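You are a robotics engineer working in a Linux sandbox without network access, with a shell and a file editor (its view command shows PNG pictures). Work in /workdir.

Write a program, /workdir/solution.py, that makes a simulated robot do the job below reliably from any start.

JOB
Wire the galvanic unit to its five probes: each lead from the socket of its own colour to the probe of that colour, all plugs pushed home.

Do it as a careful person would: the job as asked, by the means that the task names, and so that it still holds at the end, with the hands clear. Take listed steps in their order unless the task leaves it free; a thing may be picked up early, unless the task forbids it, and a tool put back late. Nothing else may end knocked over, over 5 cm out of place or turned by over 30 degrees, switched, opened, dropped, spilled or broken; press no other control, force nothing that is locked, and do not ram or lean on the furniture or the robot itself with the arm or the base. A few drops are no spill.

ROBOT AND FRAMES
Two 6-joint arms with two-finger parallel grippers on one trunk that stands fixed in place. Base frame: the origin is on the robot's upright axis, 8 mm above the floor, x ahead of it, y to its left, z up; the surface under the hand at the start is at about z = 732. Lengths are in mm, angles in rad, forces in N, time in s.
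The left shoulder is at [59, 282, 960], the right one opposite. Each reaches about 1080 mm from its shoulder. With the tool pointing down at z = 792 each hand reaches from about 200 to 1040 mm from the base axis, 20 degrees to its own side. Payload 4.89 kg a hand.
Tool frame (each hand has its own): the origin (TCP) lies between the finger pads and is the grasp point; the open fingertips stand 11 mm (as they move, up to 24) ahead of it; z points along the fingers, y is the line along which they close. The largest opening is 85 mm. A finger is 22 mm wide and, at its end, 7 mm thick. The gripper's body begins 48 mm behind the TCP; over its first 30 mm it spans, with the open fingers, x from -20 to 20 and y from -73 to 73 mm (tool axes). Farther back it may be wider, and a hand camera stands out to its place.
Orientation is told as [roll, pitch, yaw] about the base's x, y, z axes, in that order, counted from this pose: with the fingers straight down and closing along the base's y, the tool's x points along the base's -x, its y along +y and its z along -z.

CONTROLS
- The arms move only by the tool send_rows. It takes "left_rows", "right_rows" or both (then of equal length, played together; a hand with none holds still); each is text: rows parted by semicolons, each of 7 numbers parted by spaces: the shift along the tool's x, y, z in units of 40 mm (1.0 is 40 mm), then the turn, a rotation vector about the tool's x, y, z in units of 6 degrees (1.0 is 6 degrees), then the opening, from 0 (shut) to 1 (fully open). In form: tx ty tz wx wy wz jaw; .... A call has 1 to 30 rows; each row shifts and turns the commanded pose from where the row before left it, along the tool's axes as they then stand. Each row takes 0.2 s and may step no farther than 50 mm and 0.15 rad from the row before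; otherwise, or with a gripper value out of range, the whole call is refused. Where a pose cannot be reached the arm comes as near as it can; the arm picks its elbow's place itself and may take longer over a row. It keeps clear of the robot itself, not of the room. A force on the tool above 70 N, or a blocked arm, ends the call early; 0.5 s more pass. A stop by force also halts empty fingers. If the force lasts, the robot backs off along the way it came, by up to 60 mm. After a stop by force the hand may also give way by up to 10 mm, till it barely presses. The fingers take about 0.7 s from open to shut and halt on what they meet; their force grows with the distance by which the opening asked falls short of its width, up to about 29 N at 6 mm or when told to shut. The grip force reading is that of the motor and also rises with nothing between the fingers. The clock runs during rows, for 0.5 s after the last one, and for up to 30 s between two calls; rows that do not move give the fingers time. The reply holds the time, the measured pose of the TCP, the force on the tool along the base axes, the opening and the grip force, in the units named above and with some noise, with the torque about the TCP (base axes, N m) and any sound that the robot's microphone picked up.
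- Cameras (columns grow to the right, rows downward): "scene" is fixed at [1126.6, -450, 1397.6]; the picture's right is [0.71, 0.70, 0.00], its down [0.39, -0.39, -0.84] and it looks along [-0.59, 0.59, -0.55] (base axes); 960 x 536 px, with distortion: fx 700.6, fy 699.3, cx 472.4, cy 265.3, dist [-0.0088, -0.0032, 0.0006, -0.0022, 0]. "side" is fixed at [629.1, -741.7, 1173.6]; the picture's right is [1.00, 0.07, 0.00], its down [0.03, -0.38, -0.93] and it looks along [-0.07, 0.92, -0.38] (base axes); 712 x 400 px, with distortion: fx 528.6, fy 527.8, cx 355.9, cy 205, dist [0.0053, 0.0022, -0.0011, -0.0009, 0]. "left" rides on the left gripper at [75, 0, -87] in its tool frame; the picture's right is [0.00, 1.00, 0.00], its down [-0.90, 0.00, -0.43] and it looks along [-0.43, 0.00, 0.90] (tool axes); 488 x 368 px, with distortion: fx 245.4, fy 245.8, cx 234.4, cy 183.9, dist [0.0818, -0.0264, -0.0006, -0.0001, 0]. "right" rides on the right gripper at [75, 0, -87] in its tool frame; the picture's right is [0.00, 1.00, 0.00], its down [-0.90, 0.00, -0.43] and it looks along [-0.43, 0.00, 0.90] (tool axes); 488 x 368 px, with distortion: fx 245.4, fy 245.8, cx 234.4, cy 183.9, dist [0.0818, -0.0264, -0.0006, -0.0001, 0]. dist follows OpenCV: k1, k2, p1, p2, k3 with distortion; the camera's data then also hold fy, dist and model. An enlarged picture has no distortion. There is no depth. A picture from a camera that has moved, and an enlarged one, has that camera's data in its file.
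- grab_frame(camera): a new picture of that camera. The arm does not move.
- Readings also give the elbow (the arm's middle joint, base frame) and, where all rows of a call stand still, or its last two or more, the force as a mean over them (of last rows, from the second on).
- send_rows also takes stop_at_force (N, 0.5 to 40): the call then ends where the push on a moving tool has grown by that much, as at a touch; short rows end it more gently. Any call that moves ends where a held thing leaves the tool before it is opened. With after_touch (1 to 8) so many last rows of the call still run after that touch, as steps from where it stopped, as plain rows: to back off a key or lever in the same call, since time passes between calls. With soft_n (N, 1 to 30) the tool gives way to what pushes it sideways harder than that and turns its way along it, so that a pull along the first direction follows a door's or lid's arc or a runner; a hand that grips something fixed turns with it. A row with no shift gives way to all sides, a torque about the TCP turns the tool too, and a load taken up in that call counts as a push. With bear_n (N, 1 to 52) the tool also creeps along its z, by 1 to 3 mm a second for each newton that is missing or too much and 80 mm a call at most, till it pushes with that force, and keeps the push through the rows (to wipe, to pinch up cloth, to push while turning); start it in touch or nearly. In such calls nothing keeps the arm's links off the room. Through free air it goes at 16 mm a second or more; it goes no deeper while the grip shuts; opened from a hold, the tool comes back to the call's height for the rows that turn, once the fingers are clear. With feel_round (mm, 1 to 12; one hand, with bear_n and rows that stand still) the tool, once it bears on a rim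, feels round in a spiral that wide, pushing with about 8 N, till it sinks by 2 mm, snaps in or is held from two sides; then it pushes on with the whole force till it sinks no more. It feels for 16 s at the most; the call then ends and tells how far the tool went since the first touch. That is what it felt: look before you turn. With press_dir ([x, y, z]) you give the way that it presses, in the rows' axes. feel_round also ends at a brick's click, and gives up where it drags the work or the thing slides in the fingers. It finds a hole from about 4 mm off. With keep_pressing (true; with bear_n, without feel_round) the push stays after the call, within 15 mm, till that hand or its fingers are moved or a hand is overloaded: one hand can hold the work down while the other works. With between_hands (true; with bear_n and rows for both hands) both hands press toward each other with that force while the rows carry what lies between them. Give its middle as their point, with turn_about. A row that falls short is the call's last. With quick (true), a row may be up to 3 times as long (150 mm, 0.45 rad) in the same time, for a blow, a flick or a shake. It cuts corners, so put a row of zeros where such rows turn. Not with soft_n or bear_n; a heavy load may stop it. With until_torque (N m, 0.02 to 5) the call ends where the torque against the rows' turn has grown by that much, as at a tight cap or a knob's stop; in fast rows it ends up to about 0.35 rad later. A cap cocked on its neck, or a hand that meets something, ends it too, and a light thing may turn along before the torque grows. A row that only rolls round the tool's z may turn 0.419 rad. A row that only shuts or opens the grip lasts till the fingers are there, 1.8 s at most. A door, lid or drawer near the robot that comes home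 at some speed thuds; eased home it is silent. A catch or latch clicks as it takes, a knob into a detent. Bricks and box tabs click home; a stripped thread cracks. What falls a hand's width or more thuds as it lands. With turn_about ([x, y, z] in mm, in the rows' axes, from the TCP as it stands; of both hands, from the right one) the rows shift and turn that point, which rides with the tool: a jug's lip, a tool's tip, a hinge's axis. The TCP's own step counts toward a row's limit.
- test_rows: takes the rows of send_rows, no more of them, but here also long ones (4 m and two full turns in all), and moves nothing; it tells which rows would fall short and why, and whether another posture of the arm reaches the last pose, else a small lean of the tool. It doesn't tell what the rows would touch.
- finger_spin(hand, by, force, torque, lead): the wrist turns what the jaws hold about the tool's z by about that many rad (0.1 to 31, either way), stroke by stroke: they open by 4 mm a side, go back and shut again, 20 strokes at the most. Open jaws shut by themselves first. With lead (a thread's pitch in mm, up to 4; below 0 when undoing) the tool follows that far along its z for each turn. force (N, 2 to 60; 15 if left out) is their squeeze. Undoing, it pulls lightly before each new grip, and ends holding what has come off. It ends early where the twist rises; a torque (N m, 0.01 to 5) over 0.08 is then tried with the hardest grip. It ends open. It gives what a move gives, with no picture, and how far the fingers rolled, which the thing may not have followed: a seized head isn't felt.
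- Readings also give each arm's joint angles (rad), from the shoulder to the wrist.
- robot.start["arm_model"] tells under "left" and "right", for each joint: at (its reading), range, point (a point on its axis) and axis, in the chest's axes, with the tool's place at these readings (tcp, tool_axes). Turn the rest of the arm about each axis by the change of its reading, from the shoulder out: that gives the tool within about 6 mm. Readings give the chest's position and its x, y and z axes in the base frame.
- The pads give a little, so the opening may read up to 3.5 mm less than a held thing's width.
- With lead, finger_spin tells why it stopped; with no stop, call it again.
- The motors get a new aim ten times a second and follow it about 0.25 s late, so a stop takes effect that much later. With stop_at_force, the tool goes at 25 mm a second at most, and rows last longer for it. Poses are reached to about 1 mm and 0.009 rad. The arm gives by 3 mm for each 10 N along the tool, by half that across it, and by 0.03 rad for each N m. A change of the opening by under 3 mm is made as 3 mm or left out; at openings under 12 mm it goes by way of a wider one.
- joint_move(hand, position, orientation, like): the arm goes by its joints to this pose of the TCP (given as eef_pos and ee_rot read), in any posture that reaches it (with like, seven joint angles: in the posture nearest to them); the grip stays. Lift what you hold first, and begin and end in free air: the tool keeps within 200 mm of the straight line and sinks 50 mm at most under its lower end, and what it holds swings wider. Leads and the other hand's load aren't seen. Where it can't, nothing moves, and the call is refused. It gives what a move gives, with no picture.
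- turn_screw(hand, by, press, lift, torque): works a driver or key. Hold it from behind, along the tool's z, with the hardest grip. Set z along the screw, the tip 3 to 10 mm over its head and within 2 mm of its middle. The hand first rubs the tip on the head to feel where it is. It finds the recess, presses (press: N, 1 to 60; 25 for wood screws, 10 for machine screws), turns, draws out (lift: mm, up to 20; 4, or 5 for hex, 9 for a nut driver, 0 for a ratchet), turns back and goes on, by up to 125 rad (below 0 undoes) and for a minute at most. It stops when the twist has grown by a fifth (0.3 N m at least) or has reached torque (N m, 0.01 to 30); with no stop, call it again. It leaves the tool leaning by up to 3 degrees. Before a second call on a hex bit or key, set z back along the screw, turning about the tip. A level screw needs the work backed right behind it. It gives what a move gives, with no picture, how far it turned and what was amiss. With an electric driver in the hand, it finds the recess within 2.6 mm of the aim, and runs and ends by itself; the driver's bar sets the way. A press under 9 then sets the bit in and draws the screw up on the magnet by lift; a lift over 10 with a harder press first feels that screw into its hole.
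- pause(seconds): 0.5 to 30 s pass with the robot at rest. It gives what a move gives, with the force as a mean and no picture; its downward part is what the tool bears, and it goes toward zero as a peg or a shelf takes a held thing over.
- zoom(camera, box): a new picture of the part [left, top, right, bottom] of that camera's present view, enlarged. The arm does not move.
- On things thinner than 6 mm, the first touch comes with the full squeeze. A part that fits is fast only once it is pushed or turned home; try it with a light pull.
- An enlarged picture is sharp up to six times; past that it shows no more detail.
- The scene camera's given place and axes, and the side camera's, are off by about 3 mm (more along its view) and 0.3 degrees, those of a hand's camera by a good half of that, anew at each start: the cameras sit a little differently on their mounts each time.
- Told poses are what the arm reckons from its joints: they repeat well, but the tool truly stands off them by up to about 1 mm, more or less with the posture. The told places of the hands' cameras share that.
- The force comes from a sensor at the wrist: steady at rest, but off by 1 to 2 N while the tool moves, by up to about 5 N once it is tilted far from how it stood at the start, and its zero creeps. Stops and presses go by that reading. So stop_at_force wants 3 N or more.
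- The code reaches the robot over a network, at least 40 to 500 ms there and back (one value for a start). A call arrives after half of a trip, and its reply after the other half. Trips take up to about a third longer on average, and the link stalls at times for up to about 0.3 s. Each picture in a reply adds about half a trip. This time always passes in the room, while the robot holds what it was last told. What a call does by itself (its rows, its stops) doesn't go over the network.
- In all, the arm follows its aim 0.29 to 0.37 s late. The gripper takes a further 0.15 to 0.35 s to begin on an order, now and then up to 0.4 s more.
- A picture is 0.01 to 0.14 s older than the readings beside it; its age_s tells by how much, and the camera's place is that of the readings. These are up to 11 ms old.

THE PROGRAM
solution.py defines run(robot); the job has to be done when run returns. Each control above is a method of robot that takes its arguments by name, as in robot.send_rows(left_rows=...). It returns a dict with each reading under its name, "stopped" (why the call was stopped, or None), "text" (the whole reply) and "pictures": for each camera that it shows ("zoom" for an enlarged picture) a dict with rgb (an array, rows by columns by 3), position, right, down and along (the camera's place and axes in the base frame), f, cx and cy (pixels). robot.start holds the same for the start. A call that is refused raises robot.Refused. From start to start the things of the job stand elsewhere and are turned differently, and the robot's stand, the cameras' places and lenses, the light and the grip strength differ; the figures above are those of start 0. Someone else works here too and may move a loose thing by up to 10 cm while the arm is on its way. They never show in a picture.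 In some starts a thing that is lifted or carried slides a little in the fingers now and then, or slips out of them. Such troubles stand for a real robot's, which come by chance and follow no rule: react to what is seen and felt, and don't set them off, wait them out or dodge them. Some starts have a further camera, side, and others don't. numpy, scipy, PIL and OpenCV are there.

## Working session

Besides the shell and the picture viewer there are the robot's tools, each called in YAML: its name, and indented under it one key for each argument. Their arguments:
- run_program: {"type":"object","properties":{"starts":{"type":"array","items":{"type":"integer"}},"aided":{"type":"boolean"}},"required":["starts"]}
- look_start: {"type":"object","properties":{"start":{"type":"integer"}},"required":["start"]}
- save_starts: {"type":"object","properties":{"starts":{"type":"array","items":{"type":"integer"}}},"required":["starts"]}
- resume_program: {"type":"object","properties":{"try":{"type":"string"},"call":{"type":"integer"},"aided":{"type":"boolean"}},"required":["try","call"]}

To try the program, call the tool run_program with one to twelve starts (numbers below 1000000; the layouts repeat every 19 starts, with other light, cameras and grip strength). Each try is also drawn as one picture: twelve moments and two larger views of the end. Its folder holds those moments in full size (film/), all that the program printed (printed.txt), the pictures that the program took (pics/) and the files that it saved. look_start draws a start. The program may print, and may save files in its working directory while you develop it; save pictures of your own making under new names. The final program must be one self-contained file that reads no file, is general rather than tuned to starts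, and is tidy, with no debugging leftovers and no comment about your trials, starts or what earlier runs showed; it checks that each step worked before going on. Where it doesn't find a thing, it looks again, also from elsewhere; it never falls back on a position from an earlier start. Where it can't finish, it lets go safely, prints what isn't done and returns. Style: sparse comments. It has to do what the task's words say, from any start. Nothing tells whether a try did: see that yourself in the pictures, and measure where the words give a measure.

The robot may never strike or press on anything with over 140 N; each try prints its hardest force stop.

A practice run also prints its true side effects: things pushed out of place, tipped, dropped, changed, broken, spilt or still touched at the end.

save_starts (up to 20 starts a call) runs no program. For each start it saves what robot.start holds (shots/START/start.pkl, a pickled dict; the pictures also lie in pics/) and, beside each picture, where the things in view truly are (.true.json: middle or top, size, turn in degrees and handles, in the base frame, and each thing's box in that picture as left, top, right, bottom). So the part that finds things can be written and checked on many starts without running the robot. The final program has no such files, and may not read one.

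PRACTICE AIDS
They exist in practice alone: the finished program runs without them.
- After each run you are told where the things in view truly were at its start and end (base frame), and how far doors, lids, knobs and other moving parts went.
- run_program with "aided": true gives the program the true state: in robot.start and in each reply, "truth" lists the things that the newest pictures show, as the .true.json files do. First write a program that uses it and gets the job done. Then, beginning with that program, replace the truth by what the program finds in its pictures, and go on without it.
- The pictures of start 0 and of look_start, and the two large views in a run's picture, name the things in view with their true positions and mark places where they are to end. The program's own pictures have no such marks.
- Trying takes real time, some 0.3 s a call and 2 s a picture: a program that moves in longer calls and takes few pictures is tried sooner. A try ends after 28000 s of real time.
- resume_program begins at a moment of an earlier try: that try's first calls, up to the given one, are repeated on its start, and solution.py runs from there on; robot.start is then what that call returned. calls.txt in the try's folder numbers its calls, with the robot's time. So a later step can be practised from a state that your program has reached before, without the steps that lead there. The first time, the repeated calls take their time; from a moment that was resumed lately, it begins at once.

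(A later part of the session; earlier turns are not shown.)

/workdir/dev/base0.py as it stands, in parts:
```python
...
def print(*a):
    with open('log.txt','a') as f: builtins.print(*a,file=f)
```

```bash
cd /workdir; sed -n 1,72p runs/022_start127/log.txt | cut -c1-260; ls runs/022_start127 | head -30
```

```text
   3.9   - l 10 [770.7 175.6 948.3] err [ 0.1 -0.0 -0.5] F [-1.5 -0.7 -0.2] w 85.20 
   3.9 d001 fix probe [741.3 197.6 760.4] 50.92 sup 4.39 4.46 moved None eye [  1.6  12.8 291.9]
   8.0   - r 8 [ 583.9  -58.6 1009.7] err [-0.1  0.5 -0.6] F [ 0.1 -0.5 -0.3] w 85.20 
   8.0 d002 fix unit [554.0 -36.0 754.9] 50.95 sup 3.56 3.41 moved None eye [  1.7  12.6 358.2]
  12.9   - l 15 [843.5 137.5 941.2] err [ 0.3 -0.1  0.6] F [-0.3 -0.7  0.3] w 85.20 
  12.9 d003 fix probe [742.6 198.2 763.5] 50.81 sup 1.85 2.19 moved [ 1.3 -3.4  8.5] eye [  66.8 -116.5  282.6]
  17.8   - r 15 [ 637.1 -126.4  941.2] err [ 0.7 -0.1 -0.3] F [-0.1  0.4  0.2] w 85.20 
  17.8 d004 fix unit [553.0 -32.3 755.1] 50.99 sup 2.36 3.00 moved [2.2 4.6 0.1] eye [ -69.3 -124.6  289.9]
  17.8 ===== green unit right
  20.9   - r 2 [ 637.1 -126.4  941.2] err [ 0.7 -0.1 -0.2] F [-0.2  0.5  0.2] w 85.20 
  20.9 d005 fix unit [553.3 -32.8 755.1] 50.67 sup 2.24 3.00 moved [2.0 4.0 0.1] eye [ -68.5 -124.4  289.9]
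  20.9 d006 overview [ 560.9 -124.2  760.8] 231.60 s 1.50
  20.9 crowding 0 at [-64.2 -59.4   5.9] 180.65
  23.6   - r 5 [ 589.1 -109.4  842.2] err [-0.9  0.2  0.6] F [ 0.0 -0.6 -0.1] w 23.10 
  23.6 d007 hover [ 562.6 -122.6  760.8] 230.83 s 1.50
  25.2   - r 2 [ 582.9 -105.4  807.5] err [-0.5 -0.1 -0.4] F [-0.5 -0.3 -0.5] w 23.10 
  29.4   - r 30 [ 579.4 -105.5  767.5] err [ 0.4  0.3 15.2] F [ 0.0 -0.3  0.2] w 23.10 STOP
  29.4 touch right 756.13 level 754.92
  30.5   - r 1 [ 579.4 -105.5  783.4] err [ 0.4  0.3 -0.7] F [ 0.2 -0.2 -0.1] w 23.10 
  31.9   - r 1 [ 579.4 -105.5  783.4] err [0.3 0.2 0.3] F [ 0.0 -0.2 -0.1] w 11.70 
  35.5   - r 4 [ 589.0 -105.4  853.4] err [ 0.2 -0.1  0.1] F [ 0.2  0.0 -0.5] w 11.70 
  40.2   - r 15 [590.7 -63.4 862.4] err [-0.3 -0.1 -0.5] F [-0.3 -0.3 -0.1] w 12.00 
  40.2 d008 fix unit [554.3 -36.2 757.7] 51.15 sup 3.34 3.46 moved [0.1 1.1 1.5] eye [  9.4  21.0 198.4]
  48.1   - l 30 [464.8 -22.2 908.7] err [ 0.5 -1.0  1.2] F [-0.4  0.4 -0.2] w 0.00 
  49.1   - l 1 [464.8 -22.2 908.7] err [ 0.5 -0.8  1.3] F [-0.3  0.6 -0.1] w 0.00 
  50.1   - l 1 [464.8 -22.2 893.7] err [ 0.7 -1.0  1.1] F [-0.6  0.1 -0.1] w 0.00 
  52.8   - l 11 [464.8 -22.2 873.7] err [ 0.9 -0.9  9.1] F [-0.4 -0.1  0.4] w 0.00 STOP
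  52.8 press left [-45.1  78.3 127.6] z [-0.1 -0.4 -0.9] met -0.92
  55.6   - l 10 [464.8 -22.2 882.8] err [ 0.7 -0.6 -0.1] F [-5.6  4.3 34.2] w 0.00 
  55.6 d009 fix unit [554.2 -36.1 757.5] 51.16 sup 3.33 3.49 moved [ 0.1 -0.0  1.3] eye [  9.1  21.5 198.8]
  55.6 NOTE d010 t5 s0.39 [ 2.2 -0.2  0.5] dip-1
  55.6 NOTE roll 5 e1.3
  58.7   - r 7 [591.5 -63.6 817.2] err [-0.9  0.2 -0.6] F [-0.0  0.2 -0.3] w 11.70 
  60.5   . cmd -3.0 at [-0.3 -1.9  0.1] F [ 0.1 -0.3  0.3] w 11.70 P [-0.4  7.8 40.4] 
  62.8   . cmd 1.7 at [0.1 2.4 0.1] F [-0.5 -2.3 -0.2] w 11.70 P [-0.4  7.8 40.3] 
  64.6   . cmd 3.5 at [0.2 3.0 0.0] F [-1.1 -4.4  0.8] w 11.70 P [-0.2  8.0 40.4] 
  66.4   . cmd 5.3 at [0.3 3.9 0.3] F [-1.0 -7.2  1.0] w 11.70 P [-0.2  8.1 40.5] 
  68.2   . cmd 7.1 at [0.2 5.9 0.1] F [-1.0 -5.9  1.2] w 11.70 P [-0.2  8.0 40.5] 
  70.0   . cmd 9.3 at [0.1 7.0 0.3] F [-0.6 -8.0  1.3] w 11.70 P [-0.1  8.1 40.6] 
  71.8   . cmd 11.5 at [0.1 7.9 0.4] F [ -1.8 -11.9   1.3] w 11.70 P [-0.2  8.3 40.7] 
  73.6   . cmd 13.6 at [0.1 8.6 0.7] F [ -0.9 -15.2  -0.3] w 11.70 P [-0.2  8.6 40.9] 
  75.4   . cmd 15.8 at [-0.0  9.6  0.7] F [  0.8 -18.9  -0.2] w 11.70 P [-0.3  8.8 40.9] 
  77.4   . cmd 11.3 at [0.1 9.4 0.4] F [-0.1 -8.2 -1.7] w 11.70 P [-0.3  8.2 40.6] 
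  79.0   . cmd 10.3 at [0.1 9.3 0.2] F [-1.1 -5.8 -0.9] w 11.70 P [-0.2  8.1 40.5] 
  80.4   . cmd 10.3 at [ 0.6 10.8  0.9] F [-0.2 -1.9  0.1] w 22.80 P [-0.3  7.8 40.4] 
  82.2   . cmd -9.2 at [ 0.0 -8.7 -0.3] F [ 0.0 -0.3  0.3] w 22.80 P [-0.3  7.7 40.4] 
  82.2 NOTE BEHIND
  83.7   . cmd 5.0 at [0.1 5.1 0.1] F [ 0.1  0.2 -0.0] w 6.30 P [-0.3  7.7 40.4] 
  85.6   . cmd 7.2 at [0.0 5.3 0.4] F [-0.2 -6.3  0.6] w 6.30 P [-0.2  8.0 40.6] 
  87.3   . cmd 9.4 at [-0.1  5.5  0.6] F [  0.8 -10.9   0.3] w 6.30 P [-0.3  8.3 40.7] 
  89.1   . cmd 11.6 at [0.2 5.7 1.0] F [  0.0 -16.2  -0.1] w 6.30 P [-0.3  8.6 40.9] 
  90.9   . cmd 13.8 at [0.0 8.2 1.0] F [ -0.5 -16.6   0.3] w 6.30 P [-0.3  8.6 40.9] 
  92.7   . cmd 16.0 at [0.2 9.9 0.9] F [  1.1 -17.6   0.2] w 6.30 P [-0.4  8.7 41.0]  heard: snap
  94.5   . cmd 18.6 at [ 0.5 10.0  1.0] F [ -0.3 -23.2   0.1] w 6.30 P [-0.3  9.0 41.1] 
  96.5   . cmd 12.3 at [0.4 9.8 0.4] F [ 0.4 -9.7 -0.1] w 6.30 P [-0.3  8.3 40.7] 
  98.2   . cmd 10.8 at [0.5 9.5 0.3] F [-1.0 -4.8  0.8] w 6.30 P [-0.3  7.9 40.5] 
  99.5   . cmd 10.8 at [ 0.4 11.3  0.0] F [-0.4 -1.8 -0.1] w 22.80 P [-0.3  7.8 40.4] 
 102.0   - r 4 [605.2 -68.5 867.7] err [ 0.5  0.1 -0.7] F [0.3 0.4 0.4] w 22.80 
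 103.0   - l 7 [465.5 -22.8 937.7] err [  0.2  -0.4 -54.0] F [ 0.1 -2.0  8.8] w 8.40 STOP
 103.0 TEXT left stopped in row 2 (left hand): the force on the tool passed its limit at 74 N (the readings are from after the stop); the commanded pose is now the measured one
 103.0 ===== green probe left
 109.1   - r 17 [ 446.5 -316.5 1086.1] err [ 0.3 -0.1 -1.1] F [0.6 0.3 0.5] w 22.80 
 115.7   - l 28 [843.5 137.5 942.4] err [ 0.6 -0.2 -2.1] F [-0.6 -0.3  0.2] w 85.20 
 115.7 d011 fix probe [742.7 198.3 763.2] 50.82 sup 1.80 2.12 moved [ 1.4 -3.4  7.1] eye [  66.7 -116.6  281.4]
 115.7 d012 overview [869.2 259.2 762.0] 58.63 s 1.50
 115.7 crowding 0 at [128.5 -63.3   5.9] 7.70
 118.6   - l 6 [854.2 234.5 841.0] err [ 0.2 -0.0 -1.0] F [-0.2 -1.0  0.3] w 23.10 
 118.6 d013 hover [869.3 257.6 762.0] 58.39 s 1.50
 120.2   - l 2 [855.7 235.5 807.0] err [-0.2 -0.4 -0.5] F [-0.4 -0.8  1.1] w 23.10 
 124.4   - l 30 [856.9 237.5 767.0] err [ 0.4 -0.4 13.8] F [-0.2  0.1  1.5] w 23.10 STOP
 124.4 touch left 755.92 level 756.13
 125.4   - l 1 [856.9 237.5 781.5] err [ 0.2 -0.2  0.4] F [-0.2 -0.2  1.4] w 23.10 
calls.txt
d001_probe.jpg
d001probe.pkl
d002_unit.jpg
d002unit.pkl
d003_probe.jpg
d003probe.pkl
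d004_unit.jpg
d004unit.pkl
d005_unit.jpg
d005unit.pkl
d006_overview.jpg
d006overview.pkl
d007_hover.jpg
d007hover.pkl
d008_unit.jpg
d008unit.pkl
d009_unit.jpg
d009unit.pkl
d010_held.jpg
d010held.pkl
d011_probe.jpg
d011probe.pkl
d012_overview.jpg
d012overview.pkl
d013_hover.jpg
d013hover.pkl
d014_probe.jpg
d014probe.pkl
d015_probe.jpg
```

```bash
cd /workdir; sed -n 55,85p runs/022_start127/calls.txt | cut -c1-420; ls runs/022_start127/film; cat dev/dbg.py | sed -n 1,80p
```

```text
55 87.3 s send_rows
56 89.1 s send_rows
57 90.9 s send_rows
58 92.7 s send_rows
59 94.5 s send_rows
60 96.5 s send_rows
61 98.2 s send_rows
62 99.5 s send_rows
63 102.0 s send_rows
64 103.0 s send_rows
65 104.0 s test_rows
66 109.1 s send_rows
67 109.3 s test_rows
68 115.7 s send_rows
69 115.9 s grab_frame
70 116.6 s test_rows
71 118.6 s send_rows
72 118.8 s zoom
73 120.2 s send_rows
74 124.4 s send_rows
75 125.4 s send_rows
76 127.0 s send_rows
77 130.6 s send_rows
78 131.4 s test_rows
79 135.2 s send_rows
80 135.4 s grab_frame
81 136.1 s test_rows
82 141.1 s send_rows
83 142.1 s send_rows
84 144.8 s send_rows
85 147.6 s send_rows
00_0s.png
01_29s.png
02_56s.png
03_91s.png
04_131s.png
05_195s.png
06_242s.png
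07_334s.png
08_470s.png
09_612s.png
10_680s.png
11_786s.png


class D:
    LIMIT = 99
    OPEN = ('yelp',)
    n, clock, z, truth, troubles = 0, 0.0, None, {}, 0

    @staticmethod
    def start(robot):
        np.set_printoptions(precision=1, suppress=True, linewidth=200, floatmode="fixed")
        D.note(robot.start)

    @staticmethod
    def preset(job):
        if D.clock > 50:
            for f, o in zip(job.fixtures, (COLOURS, ("green", "red", "black", "yellow", "blue"))):
                f.order = o
                f.filled = {c for c in COLOURS if c[:3] + f.name[0] not in D.OPEN}
                f.latched = set(f.filled)

    @staticmethod
    def note(reply):
        D.clock = reply.get("clock", D.clock)

    @staticmethod
    def log(*a):
        with open("log.txt", "a") as f:
            print("%6.1f" % D.clock, *[("%.2f" % x if isinstance(x, (float, np.floating)) else x) for x in a], file=f)

    @staticmethod
    def enough(job):
        return sum(len(f.filled) for f in job.fixtures) >= D.LIMIT or D.troubles > 14

    @staticmethod
    def trouble(job, t):
        D.troubles += 1
        D.log("TROUBLE", t)
        p = job.robot.grab_frame(camera="scene")["pictures"]["scene"]
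        D.n += 1
        cv2.imwrite("d%03d_trouble.jpg" % D.n, np.asarray(p["rgb"], np.uint8)[..., ::-1])

    @staticmethod
    def zero(arm, home, inward):
        D.z = arm and (arm.force.copy(), home, np.array([cross(inward, UP), inward, UP]))

    @staticmethod
    def sent(bench, arm, part, reply, options):
        D.note(reply)
        extra = [l for l in reply["text"].split("\n") if not l.startswith(("left_", "right_", "clock", "chest", "right joints", "left joints"))]
        extra = [l[:230] for l in extra if "changed by as much as was asked" not in l and not l.startswith(("hardest", "stops so"))]
        if D.z:
            f0, home, M = D.z
            D.log("  . cmd %.1f" % ((part[-1][0] - home[0]) @ M[1] + PIN), "at", M @ (arm.pose[0] - home[0]) + (0, PIN, 0), "F", M @ (arm.force - f0), "w", arm.width, "P", M @ bench.other(arm).force, "STOP" if reply["stopped"] else "", *extra)
        else:
            D.log("  - " + arm.side[0], len(part), part[-1][0], "err", arm.pose[0] - part[-1][0], "F", arm.force, "w", arm.width, "STOP" if reply["stopped"] else "")
            if extra:
                D.log("TEXT", arm.side, *extra)

    @staticmethod
    def save(name, picture, outlines, mask=None):
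        im = (picture.rgb[..., ::-1] * 255).astype(np.uint8).copy()
        im = cv2.resize(im, None, fx=2, fy=2)
        for m, col in ((picture.clear, (255, 255, 0)), (mask, (0, 128, 255))):
            if m is not None:
                cs, _ = cv2.findContours(cv2.resize(m, None, fx=2, fy=2, interpolation=0), cv2.RETR_LIST, cv2.CHAIN_APPROX_NONE)
                cv2.drawContours(im, cs, -1, col, 1)
        for pts in outlines:
            hull = cv2.convexHull(np.clip((picture.project(pts) * 2 + 0.5) * 16, -1e6, 1e6).astype(np.int32))
            cv2.polylines(im, [hull], True, (255, 0, 255), 1, cv2.LINE_AA, 4)
        D.n += 1
        cv2.imwrite("d%03d_%s.jpg" % (D.n, name), im)
        return "d%03d" % D.n

    @staticmethod
    def fixture(f, picture, place, support, hits):
        shapes, hits = [(c, f.mark + ((k - 2) * PITCH, 0, 0)) for k, c in enumerate(f.order)], float(sum(hits))
        if support > 0.5:
            n = D.save(f.name, picture, [placed(place, s) for _, s in shapes])
            D.log(n, "fix", f.name, place[:3], np.degrees(place[3]), "sup", support, hits, "moved", None if f.place is None else local(f.place, place[:3]), "eye", local(place, picture.eye))
            D.keep(n + f.name, picture, place=f.place, order=f.order, filled=f.filled, fit=place)
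```

```bash
cd /workdir; grep -h "TEXT" runs/02[0-2]_start*/log.txt | cut -c1-200 | sed 's/^ *[0-9.]* //' | sort | uniq -c | sort -rn | head; grep -h -E " - [lr] 7 " runs/02[12]_start*/log.txt | awk '{print $NF}' | sort | uniq -c | sort -rn | head -20
```

```text
      1 TEXT right stopped in row 11 (right hand): the held thing left the tool; the commanded pose is now the measured one
      1 TEXT right stopped in row 1 (left hand): the held thing left the tool; the commanded pose is now the measured one
      1 TEXT right right hand out of reach, approached as far as the arm can: row 4 (row 4: joint 3 at its end (1 is at the shoulder); short by 7.0 mm and 0.0 rad)
      1 TEXT left stopped in row 7 (left hand): the held thing left the tool; the commanded pose is now the measured one
      1 TEXT left stopped in row 2 (left hand): the force on the tool passed its limit at 74 N (the readings are from after the stop); the commanded pose is now the measured one
      1 TEXT left left hand out of reach, approached as far as the arm can: row 4 (row 4: joint 3 at its end (1 is at the shoulder); short by 7.0 mm and 0.0 rad)
    233 0.00
     81 12.00
     50 11.60
     34 11.90
     29 11.50
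     18 12.10
     12 11.70
      8 11.80
      3 STOP
      3 85.30
      3 85.10
      2 23.60
      2 22.80
      2 12.20
      1 85.20
      1 84.80
      1 23.20
      1 23.10
```

```bash
cd /workdir; cat runs/022_start127/printed.txt; python3 -c "
from PIL import Image
im=Image.open('runs/022_start127/film/03_91s.png'); print(im.size)
"; grep -n "rests" dev/p1_vision.py; sed -n '/^def make_fixtures/,/^$/p' dev/p1_vision.py; ls runs/022_start127/pics | head -20
```

```text
All plugs are home.
(640, 400)
259:    def __init__(self, name, top, depth, press, mark, white, dull, rests):
261:        self.mark, self.white, self.dull, self.rests = mark, white, dull, rests
370:                  dull=None, rests=grid(columns, (50, 75), [103]))
373:                     rests=grid(columns, [51], [51.5]))
def make_fixtures():
    columns = np.arange(-2, 3) * PITCH
    a = np.linspace(0, 2 * np.pi, 24, endpoint=False) + np.pi / 24
    label = np.c_[7.4 * np.sign(np.cos(a)) + 4 * np.cos(a), 16.7 + 3.8 * np.sign(np.sin(a)) + 4 * np.sin(a),
                  np.full(24, 103.0)]
    box = Fixture("unit", 103.0, 106.0, 40, label, white=grid(np.arange(-4, 5) * PITCH / 2, (35, 55, 80), [103]),
                  dull=None, rests=grid(columns, (50, 75), [103]))
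    holder = Fixture("probe", 52.0, 108.0, 48, cylinder(1, (0, 15.5), 11.4, (0, 0, SOCKET_HEIGHT)),
                     white=grid(columns, (30, 42, 55), [46]), dull=grid(columns[1:] - PITCH / 2, (20, 45), [18]),
                     rests=grid(columns, [51], [51.5]))
    box.neighbour, holder.neighbour = holder, box
    return box, holder

000_left.json
000_left.png
000_right.json
000_right.png
000_scene.json
000_scene.png
000_side.json
000_side.png
001_scene.json
001_scene.png
002_side.json
002_side.png
005_left.json
005_left.png
006_scene.json
006_scene.png
007_side.json
007_side.png
010_right.json
010_right.png
```

View /workdir/runs/022_start127/film/03_91s.png

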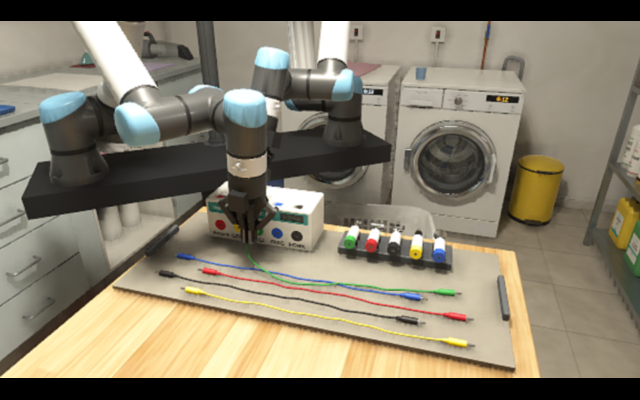

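```bash
cd /workdir; cat > solution.py <<'E'
import numpy as np
from scipy.spatial.transform import Rotation
def show(r):
    print(r["clock"], r["left_eef_pos"], r["left_ee_rot"], r["left_ft_force"], r["left_opening"], r["left_gripper_force"], r["stopped"] if "stopped" in r else "")
def run(robot):
    r = robot.start
    print(r.get("text"))
    show(r)
    axes = Rotation.from_euler("xyz", r["left_ee_rot"]).as_matrix() @ np.diag([-1.0, 1, -1])
    print(axes)
    step = axes.T @ np.array([0, 0, 55 / 6]) / 40
    rows = "; ".join(["%.5f %.5f %.5f 0 0 0 0" % tuple(step)] * 6 + ["0 0 0 0 0 0 0"])
    r = robot.send_rows(left_rows=rows)
    print(r["text"])
    robot.grab_frame(camera="left")
    show(robot.pause(seconds=1))
E
```

```text
(no output)
```

resume_program:
  try: "022_start127"
  call: 63

```text
start 127: the program ran to its end; ended at 106 s after 3 calls; force stops 0; side effects: none; picture: runs/023_start127/film.png
truly, at the start (base frame, mm): yellow lead middle [823.0, -8.0, 759.0]; yellow plug middle [670.0, -198.0, 763.0], turned -40.0 degrees; yellow plug middle [977.0, 181.0, 763.0], turned 142.0 degrees; black lead middle [747.0, -49.0, 759.0]; black plug middle [595.0, -240.0, 763.0], turned 164.0 degrees; black plug middle [902.0, 139.0, 763.0], turned -46.0 degrees; red lead middle [772.0, 33.0, 759.0]; red plug middle [621.0, -158.0, 763.0], turned 142.0 degrees; red plug middle [927.0, 222.0, 763.0], turned -40.0 degrees; blue lead middle [696.0, -8.0, 759.0]; blue plug middle [543.0, -198.0, 763.0], turned -40.0 degrees; blue plug middle [850.0, 181.0, 763.0], turned 142.0 degrees; green lead middle [721.0, 75.0, 759.0]; green plug middle [569.0, -116.0, 763.0], turned 164.0 degrees; green plug middle [876.0, 264.0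, 763.0], turned -46.0 degrees; galvanic unit middle [513.0, -2.0, 808.0], turned 51.0 degrees
truly, at the end (base frame, mm): yellow lead middle [823.0, -8.0, 759.0]; yellow plug middle [670.0, -198.0, 763.0], turned -40.0 degrees; yellow plug middle [977.0, 181.0, 763.0], turned 142.0 degrees; black lead middle [747.0, -49.0, 759.0]; black plug middle [595.0, -240.0, 763.0], turned -149.0 degrees; black plug middle [902.0, 139.0, 763.0], turned -47.0 degrees; red lead middle [772.0, 33.0, 759.0]; red plug middle [621.0, -158.0, 763.0], turned 142.0 degrees; red plug middle [927.0, 222.0, 763.0], turned -40.0 degrees; blue lead middle [696.0, -8.0, 759.0]; blue plug middle [544.0, -199.0, 763.0], turned -84.0 degrees; blue plug middle [851.0, 181.0, 763.0], turned 178.0 degrees; green lead middle [734.0, 47.0, 766.0]; green plug middle [564.0, -42.0, 797.0], turned -129.0 degrees; green plug middle [865.0, 247.0, 763.0], turned -32.0 degrees; galvanic unit middle [513.0, -2.0, 808.0], turned 51.0 degrees
clock: 102.0
left_eef_pos: [465.6, -22.9, 882.6]
left_ee_rot: [-0.401, 0.0, 0.628]
left_ft_force: [-6.9, 4.5, 40.5]
left_still pressing with: 40
left_ft_torque: [-0.03, 0.03, 0.0]
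left_opening: 0.0
left_gripper_force: 34.6
left_joint angles: [0.541, 0.326, 0.0, 2.089, 2.789, 1.417, 1.197]
left_elbow: [173.2, 344.0, 1362.0]
right_eef_pos: [605.5, -68.4, 866.6]
right_ee_rot: [-0.087, 0.085, -0.686]
right_ft_force: [0.3, 0.4, 0.4]
right_ft_torque: [-0.09, 0.02, 0.01]
right_opening: 22.8
right_gripper_force: 0.1
right_joint angles: [0.353, 0.562, 0.0, 1.546, 1.991, 1.541, 1.033]
right_elbow: [270.0, -335.0, 1318.9]
right joints allow a turn about the tool's z of: [1.92, -4.014]
chest position: [-0.5, 0.2, 959.9]
chest axes: [[1.0, 0.0, 0.0008], [0.0, 1.0, -0.0002], [-0.0008, 0.0002, 1.0]]
102.0 [465.6, -22.9, 882.6] [-0.401, 0.0, 0.628] [-6.9, 4.5, 40.5] 0.0 34.6 None
[[-0.80920418 -0.54091962  0.22933503]
 [-0.58752753  0.74501092 -0.31586412]
 [ 0.         -0.39033921 -0.92067112]]
clock: 104.2
left_eef_pos: [466.3, -23.2, 920.4]
left_ee_rot: [-0.388, -0.002, 0.628]
left_ft_force: [0.0, -0.1, 0.9]
left_ft_torque: [0.05, 0.0, 0.01]
left_opening: 0.0
left_gripper_force: 34.6
left_joint angles: [0.545, 0.255, 0.0, 2.047, 2.662, 1.424, 1.197]
left_elbow: [148.0, 358.0, 1371.0]
right_eef_pos: [606.0, -68.7, 866.2]
right_ee_rot: [-0.087, 0.085, -0.686]
right_ft_force: [-0.2, 0.3, 0.2]
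right_ft_torque: [-0.07, -0.04, 0.01]
right_opening: 22.8
right_gripper_force: 0.0
right_joint angles: [0.353, 0.562, 0.0, 1.546, 1.991, 1.541, 1.031]
right_elbow: [269.9, -334.9, 1319.9]
left joints allow a turn about the tool's z of: [4.189, -1.745]
chest position: [0.1, 0.1, 960.1]
chest axes: [[1.0, 0.0, 0.0], [0.0, 1.0, 0.0], [0.0, 0.0, 1.0]]
106.2 [466.2, -23.2, 920.3] [-0.388, -0.002, 0.628] [-0.2, -0.2, 0.7] 0.0 34.7 None
```

```bash
cd /workdir; cat dev/p1_vision.py; cat dev/build.py dev/ed.py
```

```text
"""Wires the galvanic unit to its five probes, colour by colour.

One hand plugs while the other holds the unit or the probe holder down.
Lengths are in mm, forces in N; a pose is (position, rotation matrix).
"""
import itertools
from collections import namedtuple

import cv2
import numpy as np
from scipy.ndimage import gaussian_filter1d, map_coordinates
from scipy.optimize import least_squares, minimize
from scipy.spatial import cKDTree
from scipy.spatial.distance import cdist
from scipy.spatial.transform import Rotation

UP = np.array([0.0, 0.0, 1.0])
SIDES = ("left", "right")
COLOURS = ("red", "yellow", "green", "blue", "black")
# Hue, its tolerance, least saturation, and the RGB mix that brings the colour out.
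TINTS = {
    "red": (356, 18, 0.42, (1.0, -0.8, -0.2)),
    "yellow": (57, 14, 0.52, (0.3, 0.7, -1.0)),
    "green": (123, 32, 0.28, (-0.7, 1.0, -0.3)),
    "blue": (222, 18, 0.33, (-0.7, -0.3, 1.0)),
}

PITCH, SOCKET_HEIGHT = 46.0, 40.0
PIN, BARREL, RELIEF, PLUG_RADIUS, CORD = 14.0, 27.7, 10.0, 5.9, 440.0
FINGER, LENS = 24.1, np.array([75.0, 0.0, -87.0])


# ---------------------------------------------------------------- geometry

def norm(v):
    return float(np.sqrt(np.dot(v, v)))


def unit(v):
    return np.asarray(v, float) / norm(v)


def cross(a, b):
    return np.array([a[1] * b[2] - a[2] * b[1], a[2] * b[0] - a[0] * b[2], a[0] * b[1] - a[1] * b[0]])


def heading(angle):
    return np.array([np.cos(angle), np.sin(angle), 0.0])


def bearing(v):
    return np.arctan2(v[1], v[0])


def turn(axis, angle):
    return cv2.Rodrigues(np.asarray(axis, float) * angle)[0]


def turn_between(a, b):
    return Rotation.from_matrix(a.T @ b).as_rotvec()


def at_height(p, z):
    return np.array([p[0], p[1], z], float)


def grid(xs, ys, zs):
    return np.array(list(itertools.product(xs, ys, zs)), float)


def placed(place, points):
    """Points of a thing that stands at place = (x, y, z, yaw), in the base frame."""
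    return np.asarray(points, float) @ turn(UP, place[3]).T + place[:3]


def local(place, points):
    return (np.asarray(points, float) - place[:3]) @ turn(UP, place[3])


def cylinder(axis, ends, radius, centre=(0, 0, 0)):
    """Rim points of a level cylinder along x (axis 0) or y (axis 1)."""
    a = np.linspace(0, 2 * np.pi, 32, endpoint=False)
    rims = np.vstack([np.c_[np.full(32, e), radius * np.cos(a), radius * np.sin(a)] for e in ends])
    return (rims if axis == 0 else rims[:, [1, 0, 2]]) + centre


def tool_axes(ahead, tilt=0.0, roll=0.0):
    """Fingers down and camera toward `ahead`; tilt (degrees) points them ahead, roll turns about it."""
    c, s = np.cos(np.radians(tilt)), np.sin(np.radians(tilt))
    x, z = ahead * c + UP * s, ahead * s - UP * c
    return turn(ahead, np.radians(roll)) @ np.column_stack([x, cross(z, x), z])


def shifted(pose, by):
    return pose[0] + by, pose[1]


def fingertips(axes, opening):
    """Corners of the fingertips, from the TCP, along the base axes."""
    return grid((-10, 10), (-opening / 2 - 6, opening / 2 + 6), (FINGER,)) @ axes.T


# ------------------------------------------------------------------ vision

class Picture:
    """A camera's picture of the surroundings of a point."""

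    def __init__(self, data, focus):
        self.rgb = np.asarray(data["rgb"], np.float32) / 255
        self.eye = np.asarray(data["position"], float)
        self.axes = np.array([data["right"], data["down"], data["along"]], float)
        self.f = np.array([data["f"], data.get("fy", data["f"])], float)
        self.centre = np.array([data["cx"], data["cy"]], float) - 0.5
        self.dist = np.zeros(5) if data.get("dist") is None else np.asarray(data["dist"], float)
        self.clear = np.ones(self.rgb.shape[:2], np.uint8)
        self.hsv = cv2.cvtColor(cv2.GaussianBlur(self.rgb, (0, 0), 0.7), cv2.COLOR_RGB2HSV)
        self.focus = focus

    def project(self, points):
        q = (np.asarray(points, float) - self.eye) @ self.axes.T
        depth = np.maximum(q[..., 2], 1.0)
        x, y = q[..., 0] / depth, q[..., 1] / depth
        k1, k2, p1, p2 = self.dist[:4]
        r = np.minimum(x * x + y * y, 2.0)
        gain = 1 + k1 * r + k2 * r * r + 2 * (p1 * y + p2 * x) * (r < 2)
        return np.stack([x * gain + p2 * r, y * gain + p1 * r], -1) * self.f + self.centre

    def on_level(self, pixels, z):
        """Where the rays of these pixels meet the level z."""
        if len(pixels) == 0:
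            return np.zeros((0, 3))
        q = (np.asarray(pixels, float) - self.centre) / self.f
        q = cv2.undistortPoints(q[:, None], np.eye(3), self.dist)[:, 0]
        rays = np.c_[q, np.ones(len(q))] @ self.axes
        return self.eye + rays * ((z - self.eye[2]) / np.minimum(rays[:, 2], -1e-3))[:, None]

    def scale(self, points):
        return self.f[0] / np.maximum((points - self.eye) @ self.axes[2], 20.0)

    def sample(self, layer, points):
        return read(layer, self.project(points))

    def shade(self, mask, points, grow=0):
        """Clears the outline of these points in the mask."""
        hull = cv2.convexHull(np.clip(self.project(points), -9000, 9000).astype(np.int32))
        cv2.fillConvexPoly(mask, hull, 0)
        if grow:
            cv2.polylines(mask, [hull], True, 0, 2 * grow)

    def brush(self, width):
        size = int(np.clip(width * self.scale(self.focus), 2, 121)) | 1
        return np.ones((size, size), np.uint8)

    def mask(self, colour, leeway=1.0):
        """Pixels of a colour, glints included; black is what is much darker than its surroundings."""
        h, s, v = cv2.split(self.hsv)
        if colour == "black":
            around = cv2.morphologyEx(v, cv2.MORPH_CLOSE, self.brush(26))
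            found = (v < 0.55 * leeway * around) & (v < 0.45) & (s * v < 0.11) & (s < 0.45)
        else:
            hue, spread, least, _ = TINTS[colour]
            off = np.abs((h - hue + 180) % 360 - 180)
            found = ((off < spread) & (s > least) | (off < spread / leeway) & (s > least / leeway)) & (s * v > 0.07)
        return cv2.morphologyEx(found.astype(np.uint8), cv2.MORPH_CLOSE, self.brush(4)) & self.clear

    def marks(self, colour):
        """Pixels of a colour, with those that glare has made pale."""
        return self.mask(colour) | self.mask(colour, 2.7) & (self.hsv[..., 2] > 0.85)

    def tint(self, colour):
        """How much each pixel has of a colour, whether lit or shaded."""
        light = self.rgb.mean(2)
        if colour == "black":
            return -0.4 * np.log(light + 0.08)
        return self.rgb @ np.array(TINTS[colour][3], np.float32) * 0.4 / (light + 0.08)

    def spots(self, mask, z):
        ys, xs = np.nonzero(mask)
        return self.on_level(np.c_[xs, ys], z)

    def thick_spots(self, mask, z, least, most):
        """Middles, on the level z, of the mask's parts whose half width lies between two bounds."""
        depth = cv2.distanceTransform(mask, cv2.DIST_L2, 5)
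        ys, xs = np.nonzero(depth > 1.3)
        points = self.on_level(np.c_[xs, ys], z)
        radius = depth[ys, xs] / self.scale(points)
        core = np.zeros_like(mask)
        core[ys, xs] = radius > least
        count, labels = cv2.connectedComponents(core)
        parts = (labels[ys, xs] == k for k in range(1, count))
        return [points[part].mean(0) for part in parts if radius[part].max() < most]


OUTLINE_POINTS = 100


def read(layer, pixels):
    return map_coordinates(layer, [pixels[..., 1], pixels[..., 0]], order=1, output=np.float32)


def outline(picture, place, shape):
    """Evenly spaced points of a convex shape's outline, with their outward normals in the picture."""
    pixels = picture.project(placed(place, shape))
    hull = cv2.convexHull(pixels.astype(np.float32), returnPoints=False)[:, 0]
    hull = np.r_[hull, hull[0]]
    edges = np.diff(pixels[hull], axis=0)
    lengths = np.linalg.norm(edges, axis=1) + 1e-9
    arc = np.r_[0, np.cumsum(lengths)]
    stations = (np.arange(OUTLINE_POINTS) + 0.5) / OUTLINE_POINTS * arc[-1]
    k = np.searchsorted(arc, stations) - 1
    share = ((stations - arc[k]) / lengths[k])[:, None]
    normals = edges[k][:, ::-1] * [1, -1] / lengths[k][:, None]
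    normals *= np.sign(((pixels[hull[k]] - pixels.mean(0)) * normals).sum(1))[:, None]
    return shape[hull[k]] * (1 - share) + shape[hull[k + 1]] * share, normals


def peaks(rows, steps):
    """Place and height of the top of each row of samples."""
    k = np.clip(rows.argmax(1), 1, len(steps) - 2)
    a, b, c = (rows[np.arange(len(rows)), k + j] for j in (-1, 0, 1))
    return steps[k] + (steps[1] - steps[0]) * np.clip((c - a) / (4 * b - 2 * a - 2 * c + 1e-9), -1, 1), b


def fit_outlines(picture, place, shapes, free=(0, 1, 3), spans=(5, 3, 2)):
    """Moves a place till the coloured shapes' outlines lie on their edges; also tells how many fit."""
    free, place, support = list(free), np.array(place, float), 0.0
    tints = {colour: picture.tint(colour) for colour, _ in shapes}
    for span in spans:
        edges = []
        for colour, shape in shapes:
            points, normals = outline(picture, place, shape)
            pixels = picture.project(placed(place, points))
            scale = picture.scale(placed(place, shape.mean(0)))
            steps = np.arange(-span * scale - 1.5, span * scale + 1.6, 0.5)
            lines = pixels[:, None] + normals[:, None] * steps[:, None]
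            fall = -gaussian_filter1d(read(tints[colour], lines), 1.6, order=1, mode="nearest")
            offset, strength = peaks(fall, steps)
            good = (read(picture.clear, lines).min(1) > 0.99) & (strength > 0.008)
            edges.append(np.c_[points, normals / max(scale, 1.0), pixels + normals * offset[:, None]][good])
        points, normals, targets = np.hsplit(np.vstack(edges), (3, 5))

        def misfit(values):
            trial = place.copy()
            trial[free] = values
            return ((picture.project(placed(trial, points)) - targets) * normals).sum(1)

        if len(points) < 15:
            return place, 0.0
        result = least_squares(misfit, place[free], loss="cauchy", f_scale=0.15 * span,
                               x_scale=np.array([1, 1, 1, 0.02])[free])
        place[free] = result.x
        support = (np.abs(result.fun) < 0.9).sum() / OUTLINE_POINTS
    return place, support


class Fixture:
    """A row of five sockets. Its frame lies on the tray under the middle one, with y into them."""

    def __init__(self, name, top, depth, press, mark, white, dull, rests):
        self.name, self.top, self.depth, self.press = name, top, depth, press
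        self.mark, self.white, self.dull, self.rests = mark, white, dull, rests
        self.place = self.order = self.neighbour = None
        self.filled, self.latched, self.lost = set(), set(), True

    def offset(self, colour):
        return (self.order.index(colour) - 2) * PITCH

    def socket(self, colour, out=0.0):
        return placed(self.place, (self.offset(colour), -out, SOCKET_HEIGHT))

    @property
    def inward(self):
        return heading(self.place[3] + np.pi / 2)

    def boxes(self):
        """Lowest and highest corners of the body and of the plugs in it."""
        plugs = [((x - 7, -BARREL - RELIEF, SOCKET_HEIGHT - 7), (x + 7, 0, SOCKET_HEIGHT + 7))
                 for x in map(self.offset, self.filled)]
        return np.array([((-125, 0, 0), (125, self.depth, self.top))] + plugs, float)

    def may_stand(self, place):
        """Whether a place is clear of the other fixture and faces the leads as that one does."""
        other = self.neighbour.place
        return self.neighbour.lost or norm(place[:2] - other[:2]) > 170 and np.cos(place[3] - other[3]) > 0.3

    def guesses(self, picture, z):
        """Places that a pair of coloured marks suggests, as (score, place, colour order), best first."""
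        middle = self.mark.mean(0)
        masks = {c: picture.marks(c) for c in COLOURS[:4]}
        spots = [(c, p) for c in masks for p in picture.thick_spots(masks[c], z + middle[2], 2.9, 17)
                 if norm(p[:2]) < 1400]
        slots = grid(np.arange(-2, 3) * PITCH, [0], [0])[:, None] + middle + grid((-6, 0, 6), (-3, 3), [0])
        light = picture.rgb.min(2)
        found = []
        for (ca, a), (cb, b) in itertools.permutations(spots, 2):
            apart = round(norm(b - a) / PITCH)
            if ca == cb or not 1 <= apart <= 4 or abs(norm(b - a) - apart * PITCH) > 5 + 2 * apart:
                continue
            for first in range(5 - apart):
                if self.order and (self.order[first], self.order[first + apart]) != (ca, cb):
                    continue
                place = np.r_[(a + b) / 2, bearing(b - a)]
                place[:3] = placed(place, -middle - ((first + apart / 2 - 2) * PITCH, 0, 0))
                seen = picture.sample(picture.clear, placed(place, self.white)) > 0.99
                if seen.sum() < 4 or not self.may_stand(place):
                    continue
                whites = picture.sample(light, placed(place, self.white))[seen]
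                white = np.median(whites)
                layers = [*masks.values(), (picture.hsv[..., 2] < 0.55 * white) & picture.clear]
                votes = np.array([picture.sample(m, placed(place, slots)).mean(1) for m in layers])
                orders = [self.order] if self.order else list(itertools.permutations(COLOURS))
                totals = [sum(votes[COLOURS.index(c), k] for k, c in enumerate(o)) for o in orders]
                body = (whites > 0.6 * white).mean() * (white > 0.25)
                if self.dull is not None:
                    body *= (picture.sample(light, placed(place, self.dull)) < 0.7 * white).mean()
                found.append((max(totals) * body, place, orders[int(np.argmax(totals))]))
        return sorted(found, key=lambda g: -g[0])

    def identify(self, picture, z):
        """Reads the order of the colours from a picture that shows the whole row; tells whether it could."""
        best, tried = 3.0, set()
        for score, guess, order in self.guesses(picture, z):
            if score < 2.4 or order in tried or order[::-1] in tried:
                continue
            tried.add(order)
            _, support, hits = self.fit(picture, guess, order)
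            if support > best and min(hits[0], hits[-1], sorted(hits)[1]) > 0.25:
                best, self.order = support, order
        return self.order is not None

    def fit(self, picture, guess, order):
        shapes = [(c, self.mark + ((k - 2) * PITCH, 0, 0)) for k, c in enumerate(order)]
        place, support = fit_outlines(picture, guess, shapes, free=(0, 1, 2, 3))
        hits = [picture.sample(picture.marks(c), placed(place, 0.7 * s + 0.3 * s.mean(0))).mean() for c, s in shapes]
        return place, support, hits

    def shift(self, place):
        if self.place is None:
            return np.inf
        return norm(place[:2] - self.place[:2]) + 100 * norm(heading(place[3]) - heading(self.place[3]))

    def credible(self, place, support, hits):
        """The farther a fit lies from the known place, the more edges and colour it needs."""
        shift = self.shift(place)
        return min(support, sum(hits) + (1.0 if shift < 4 else 0.3)) > min(0.75 + 0.045 * shift, 2.2)

    def track(self, picture, z, slack=0.0):
        """Follows the fixture if it has moved by more than the slack; returns the tray's level as seen, or None."""
        guesses = [np.r_[placed(place, (0, deeper, 0)), place[3]] for score, place, _ in self.guesses(picture, z)[:1]
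                   if score > 1.3 for deeper in ((0, 8, 16) if self.filled else [0])]
        fits = [self.fit(picture, guess, self.order) for guess in guesses + [self.place] if guess is not None]
        fits = [(support, place) for place, support, hits in fits
                if abs(place[2] - z) < (40 if self.lost else 12) and self.credible(place, support, hits)]
        if not fits:
            return None
        place = self.fit(picture, max(fits, key=lambda fit: fit[0])[1], self.order)[0]
        D.fixture(self, picture, *self.fit(picture, place, self.order))  # dbg
        if self.shift(place) > slack:
            fingers = 0.9 * picture.axes[2] - 0.43 * picture.axes[1]
            self.place = np.r_[place[:3] + fingers * (z - place[2]) / fingers[2], place[3]]
        return place[2]


def make_fixtures():
    columns = np.arange(-2, 3) * PITCH
    a = np.linspace(0, 2 * np.pi, 24, endpoint=False) + np.pi / 24
    label = np.c_[7.4 * np.sign(np.cos(a)) + 4 * np.cos(a), 16.7 + 3.8 * np.sign(np.sin(a)) + 4 * np.sin(a),
                  np.full(24, 103.0)]
    box = Fixture("unit", 103.0, 106.0, 40, label, white=grid(np.arange(-4, 5) * PITCH / 2, (35, 55, 80), [103]),
                  dull=None, rests=grid(columns, (50, 75), [103]))
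    holder = Fixture("probe", 52.0, 108.0, 48, cylinder(1, (0, 15.5), 11.4, (0, 0, SOCKET_HEIGHT)),
                     white=grid(columns, (30, 42, 55), [46]), dull=grid(columns[1:] - PITCH / 2, (20, 45), [18]),
                     rests=grid(columns, [51], [51.5]))
    box.neighbour, holder.neighbour = holder, box
    return box, holder


BARREL_SHAPE = cylinder(0, (-BARREL, 0), PLUG_RADIUS)
# A plug's place is the middle of the barrel's front, with x along the pin.
Plug = namedtuple("Plug", "colour place score")


def plug_scores(picture, mask, places):
    """How much the mask looks like a plug with its cord at each of these places."""
    ahead = np.c_[np.cos(places[:, 3]), np.sin(places[:, 3]), np.zeros(len(places))]
    across = np.cross(ahead, places[:, :3] - picture.eye)
    across /= np.linalg.norm(across, axis=1)[:, None]

    def share(along, aside):
        g = grid(along, aside, [0])
        points = places[:, None, :3] + g[:, :1] * ahead[:, None] + g[:, 1:2] * across[:, None]
        return picture.sample(mask, points).mean(1)

    barrel = np.linspace(-26, -2, 7)
    tail = np.max([share((-42, -47, -52), [t]) for t in (-1.5, 0, 1.5)], axis=0)
    return (share(barrel, (-4, 0, 4)) + 0.25 * share((-31, -35), [0]) + 0.25 * tail
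            - 0.8 * share(barrel, (-9, 9)) - 0.4 * share((5, 9, 13), (-4.5, 4.5))
            - 0.25 * share((17, 21, 25), [0]) - 0.4 * share((-35, -39, -43), (-5.5, 5.5)))


def stands_out(picture, place, score):
    """Whether a dark patch has a sharp front and a thin cord behind, unlike a shadow or a handle."""
    across, dark = unit(cross(heading(place[3]), place[:3] - picture.eye)), picture.tint("black")
    axis = placed(place, grid((4, -3, -40, -44, -48, -52, -56), [0], [0]))
    rows = picture.sample(dark, axis[:, None] + np.arange(-8, 9)[:, None] * across)
    cord = rows[2:, 4:-4] - np.maximum(rows[2:, :-8], rows[2:, 8:])
    return np.median(cord.max(1)) > 0.08 and (score > 1.28 or (rows[1] - rows[0])[[4, -5]].min() > 0.1)


def find_plugs(picture, colour, z):
    found = []
    for leeway in (1.1, 0.87, 0.7, 0.55) if colour == "black" else (1.0, 1.6, 2.5):
        mask = picture.mask(colour, leeway)
        for spot in picture.thick_spots(mask, z + PLUG_RADIUS, 4.0, 11.0):
            if norm(spot - picture.focus) > 600:
                continue
            places = np.array([np.r_[spot + heading(a) * s, a]
                               for a in np.radians(np.arange(0, 360, 5)) for s in range(5, 24, 2)])
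            scores = plug_scores(picture, mask, places)
            if scores.max() > 1.05:
                place, support = fit_outlines(picture, places[scores.argmax()], [(colour, BARREL_SHAPE)], spans=(3, 2))
                if support > 0.45 and (colour != "black" or stands_out(picture, place, scores.max())):
                    found.append(Plug(colour, place, scores.max()))
    found.sort(key=lambda p: -p.score)
    middles = [placed(p.place, (-BARREL / 2, 0, 0)) for p in found]
    return [p for k, p in enumerate(found) if all(norm(middles[k] - m) > 11 for m in middles[:k])]


def fit_barrel(picture, colour, guess, free, starts=(0, -4, 4), dip=0.0):
    """The best fit of a barrel's outline, from several starts along its axis."""
    shapes = [(colour, BARREL_SHAPE @ turn((0, -1, 0), np.radians(dip)))]
    fits = [fit_outlines(picture, np.r_[placed(guess, (s, 0, 0)), guess[3]], shapes, free, (3.5, 2, 1.2)) for s in starts]
    return max((fit for fit in fits if norm(fit[0][:3] - guess[:3]) < 25), key=lambda fit: fit[1], default=(guess, 0.0))


def fit_rim(picture, place):
    """The middle of a barrel's front and the degrees by which the pin dips, both told by the oval of its rim."""
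    shades = cv2.GaussianBlur(np.log(picture.rgb + 0.1), (0, 0), 1.0)
    edges = np.linalg.norm(gaussian_filter1d(shades, 1.0, axis=0, order=1), axis=2)
    edges = np.tanh(edges / 0.03) * (edges / (cv2.dilate(edges, np.ones((7, 1))) + 1e-6)) ** 3
    ahead, eye = heading(place[3]), unit(picture.eye - place[:3])
    side = unit(cross(eye, ahead))
    arc = np.radians(np.r_[-70:71:8, 108:153:5.5, -152:-107:5.5])
    fronts = place[:3] + np.arange(-3, 5, 0.08)[:, None] * ahead
    dips = np.arcsin(eye @ ahead) - np.radians(np.arange(45))
    rims = [np.outer(np.sin(arc), side) + np.outer(np.cos(arc), turn(side, dip) @ cross(ahead, side)) for dip in dips]
    scores = picture.sample(edges, fronts[:, None, None] + PLUG_RADIUS * np.array(rims)).mean(2)
    front, dip = np.unravel_index(scores.argmax(), scores.shape)
    return fronts[front], np.degrees(dips[dip])
import sys,re
final='final' in sys.argv
parts=[open(f'/workdir/dev/{n}.py').read() for n in ('p1_vision','p2_motion','p3_task')]
s=''.join(parts)
if final:
    s=''.join(l for l in s.splitlines(True) if not l.rstrip().endswith('# dbg'))
else:
    d=open('/workdir/dev/dbg.py').read()
    for a in sys.argv[1:]:
        if a.isdigit(): d=d.replace('LIMIT = 99','LIMIT = '+a)
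        elif a.endswith('.py'): d+='\n\n'+open(a).read()
    s+=d
open('/workdir/solution.py','w').write(s)
compile(s,'solution.py','exec'); print(len(s.splitlines()),'lines')
def ed(name,*pairs):
    f=f'/workdir/dev/{name}.py'; s=open(f).read()
    for a,b in zip(pairs[::2],pairs[1::2]):
        assert s.count(a)==1,(s.count(a),a)
        s=s.replace(a,b)
    open(f,'w').write(s)
def between(name,start,end,new):
    f=f'/workdir/dev/{name}.py'; s=open(f).read()
    a=s.index(start); b=s.index(end,a+1) if end else len(s)
    open(f,'w').write(s[:a]+new+s[b:])
```

```bash
cd /workdir; grep -h -E " - [lr] 7 .* w 0.00" runs/022_start12[789]/log.txt | head -30; python3 dev/build.py final; wc solution.py; awk 'length>120 {print NR": "$0}' solution.py
```

```text
 177.1   - r 7 [635.8 158.4 887.5] err [  2.3   0.2 -26.7] F [0.0 0.6 1.0] w 0.00 
 247.7   - r 7 [749.8 299.0 886.5] err [  3.2   0.5 -31.5] F [-0.2  0.5  0.8] w 0.00 
 326.1   - l 7 [492.7  14.5 937.7] err [  0.8  -0.6 -17.5] F [-0.1  0.6  0.0] w 0.00 
 414.3   - l 7 [470.4 -22.8 937.9] err [ -1.0   0.0 -14.9] F [-0.2 -0.4 -0.1] w 0.00 
 484.8   - r 7 [641.4 154.8 885.4] err [  0.8   1.1 -26.1] F [-0.4 -0.7 -0.1] w 0.00 
 558.1   - r 7 [693.8 225.6 886.7] err [  2.3   1.3 -29.2] F [-0.7  0.1  0.7] w 0.00 
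 624.9   - l 7 [522.3  49.7 937.7] err [  1.3  -0.8 -18.6] F [0.1 0.0 0.1] w 0.00 
 695.3   - l 7 [436.3 -57.2 937.6] err [  1.1  -1.3 -18.1] F [-0.5  0.8 -1.0] w 0.00 
 768.3   - r 7 [720.1 264.4 886.7] err [  3.4   0.0 -30.4] F [0.5 0.4 1.5] w 0.00 
  97.4   - r 7 [422.9 261.7 924.5] err [  0.1   2.9 -20.3] F [-0.4  0.0 -1.0] w 0.00 
 175.6   - r 7 [437.2 515.9 875.7] err [  1.2   2.7 -32.3] F [ 0.0  0.3 -1.1] w 0.00 
 261.7   - r 7 [440.7 556.7 870.1] err [ -0.7   2.7 -33.6] F [-0.2  0.2 -1.5] w 0.00 
 338.5   - r 7 [401.1 313.4 925.6] err [ -0.2   1.5 -21.9] F [-0.1  0.4 -0.1] w 0.00 
 439.2   - r 7 [396.5 221.4 925.7] err [  0.4   1.3 -19.8] F [-1.2  0.4 -0.4] w 0.00 
 507.3   - r 7 [440.4 556.4 870.5] err [  0.3   3.1 -34.3] F [-1.2  0.2 -0.8] w 0.00 
 600.4   - r 7 [442.2 557.5 870.4] err [ -0.2   2.6 -33.5] F [-1.5 -0.1 -0.8] w 0.00 
 674.2   - r 7 [428.6 355.0 924.9] err [  0.0   1.9 -23.4] F [-1.2  0.5 -0.7] w 0.00 
 750.9   - r 7 [394.7 222.8 925.4] err [  0.1   1.0 -19.3] F [-0.9  0.8  0.0] w 0.00 
 820.6   - r 7 [440.1 557.9 870.3] err [  0.0   2.4 -34.2] F [-1.6  0.1 -1.4] w 0.00 
  88.3   - l 7 [475.5   2.2 942.3] err [  0.4  -1.4 -16.3] F [0.0 0.6 0.8] w 0.00 
 167.7   - r 7 [682.6 136.2 893.3] err [  1.8  -0.2 -27.3] F [ 1.0 -2.0 -0.2] w 0.00 
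 244.7   - r 7 [791.6 211.3 889.0] err [  2.5   1.8 -32.1] F [ 1.6 -2.4  0.3] w 0.00 
 315.9   - l 7 [512.1  31.1 942.4] err [  0.9  -2.0 -16.2] F [-0.3  0.6  1.7] w 0.00 
 389.2   - l 7 [481.4  -0.3 942.9] err [ -1.0   0.4 -15.9] F [ 0.6  0.7 -2.8] w 0.00 
 457.0   - r 7 [721.2 163.0 893.2] err [  2.9  -0.6 -28.3] F [ 0.6 -1.8 -0.3] w 0.00 
 533.9   - r 7 [756.4 188.3 893.2] err [  2.2   0.3 -29.6] F [ 0.6 -2.1 -0.3] w 0.00 
 605.2   - l 7 [548.3  58.8 942.4] err [ -0.1   0.1 -16.0] F [-0.4  0.1  1.6] w 0.00 
 693.2   - l 7 [439.3 -24.6 942.4] err [  0.2  -1.0 -16.8] F [-0.2  0.3  1.5] w 0.00 
 770.2   - r 7 [756.7 190.5 890.2] err [  2.5   0.2 -30.2] F [ 0.3 -2.0  0.4] w 0.00 
 824.4   - r 7 [794.6 216.0 893.3] err [  2.9   0.9 -31.7] F [ 0.7 -2.7  0.7] w 0.00 
1499 lines
 1499  8962 74541 solution.py
431:     fits = [fit_outlines(picture, np.r_[placed(guess, (s, 0, 0)), guess[3]], shapes, free, (3.5, 2, 1.2)) for s in starts]
1042:         margins = [taken.query(placed(np.r_[spot, plug.place[3] + angle], length), k=[4])[0].min() for spot, angle in options]
1052:                     and any(self.can_grasp(worker, g.pose, 14) and abs(worker.twist(g.pose) - plugging) < 3 for g in later)
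1225:             self.send(arm, [arm.aim] * 10, bear_n=fixture.press, press_dir=(-UP @ arm.aim[1]).tolist(), keep_pressing=True)
1371:         self.slide(arm, above[0] - arm.aim[0] - np.clip(1.3 * arm.reach(above) - 4, -14, 12) * fixture.inward, stride=15)
1432:             cover = picture.sample(picture.mask(colour, 1.2 if colour == "black" else 2.0), placed(place, grid((-22, -17, -12), (-4, 0, 4), [0])))
```

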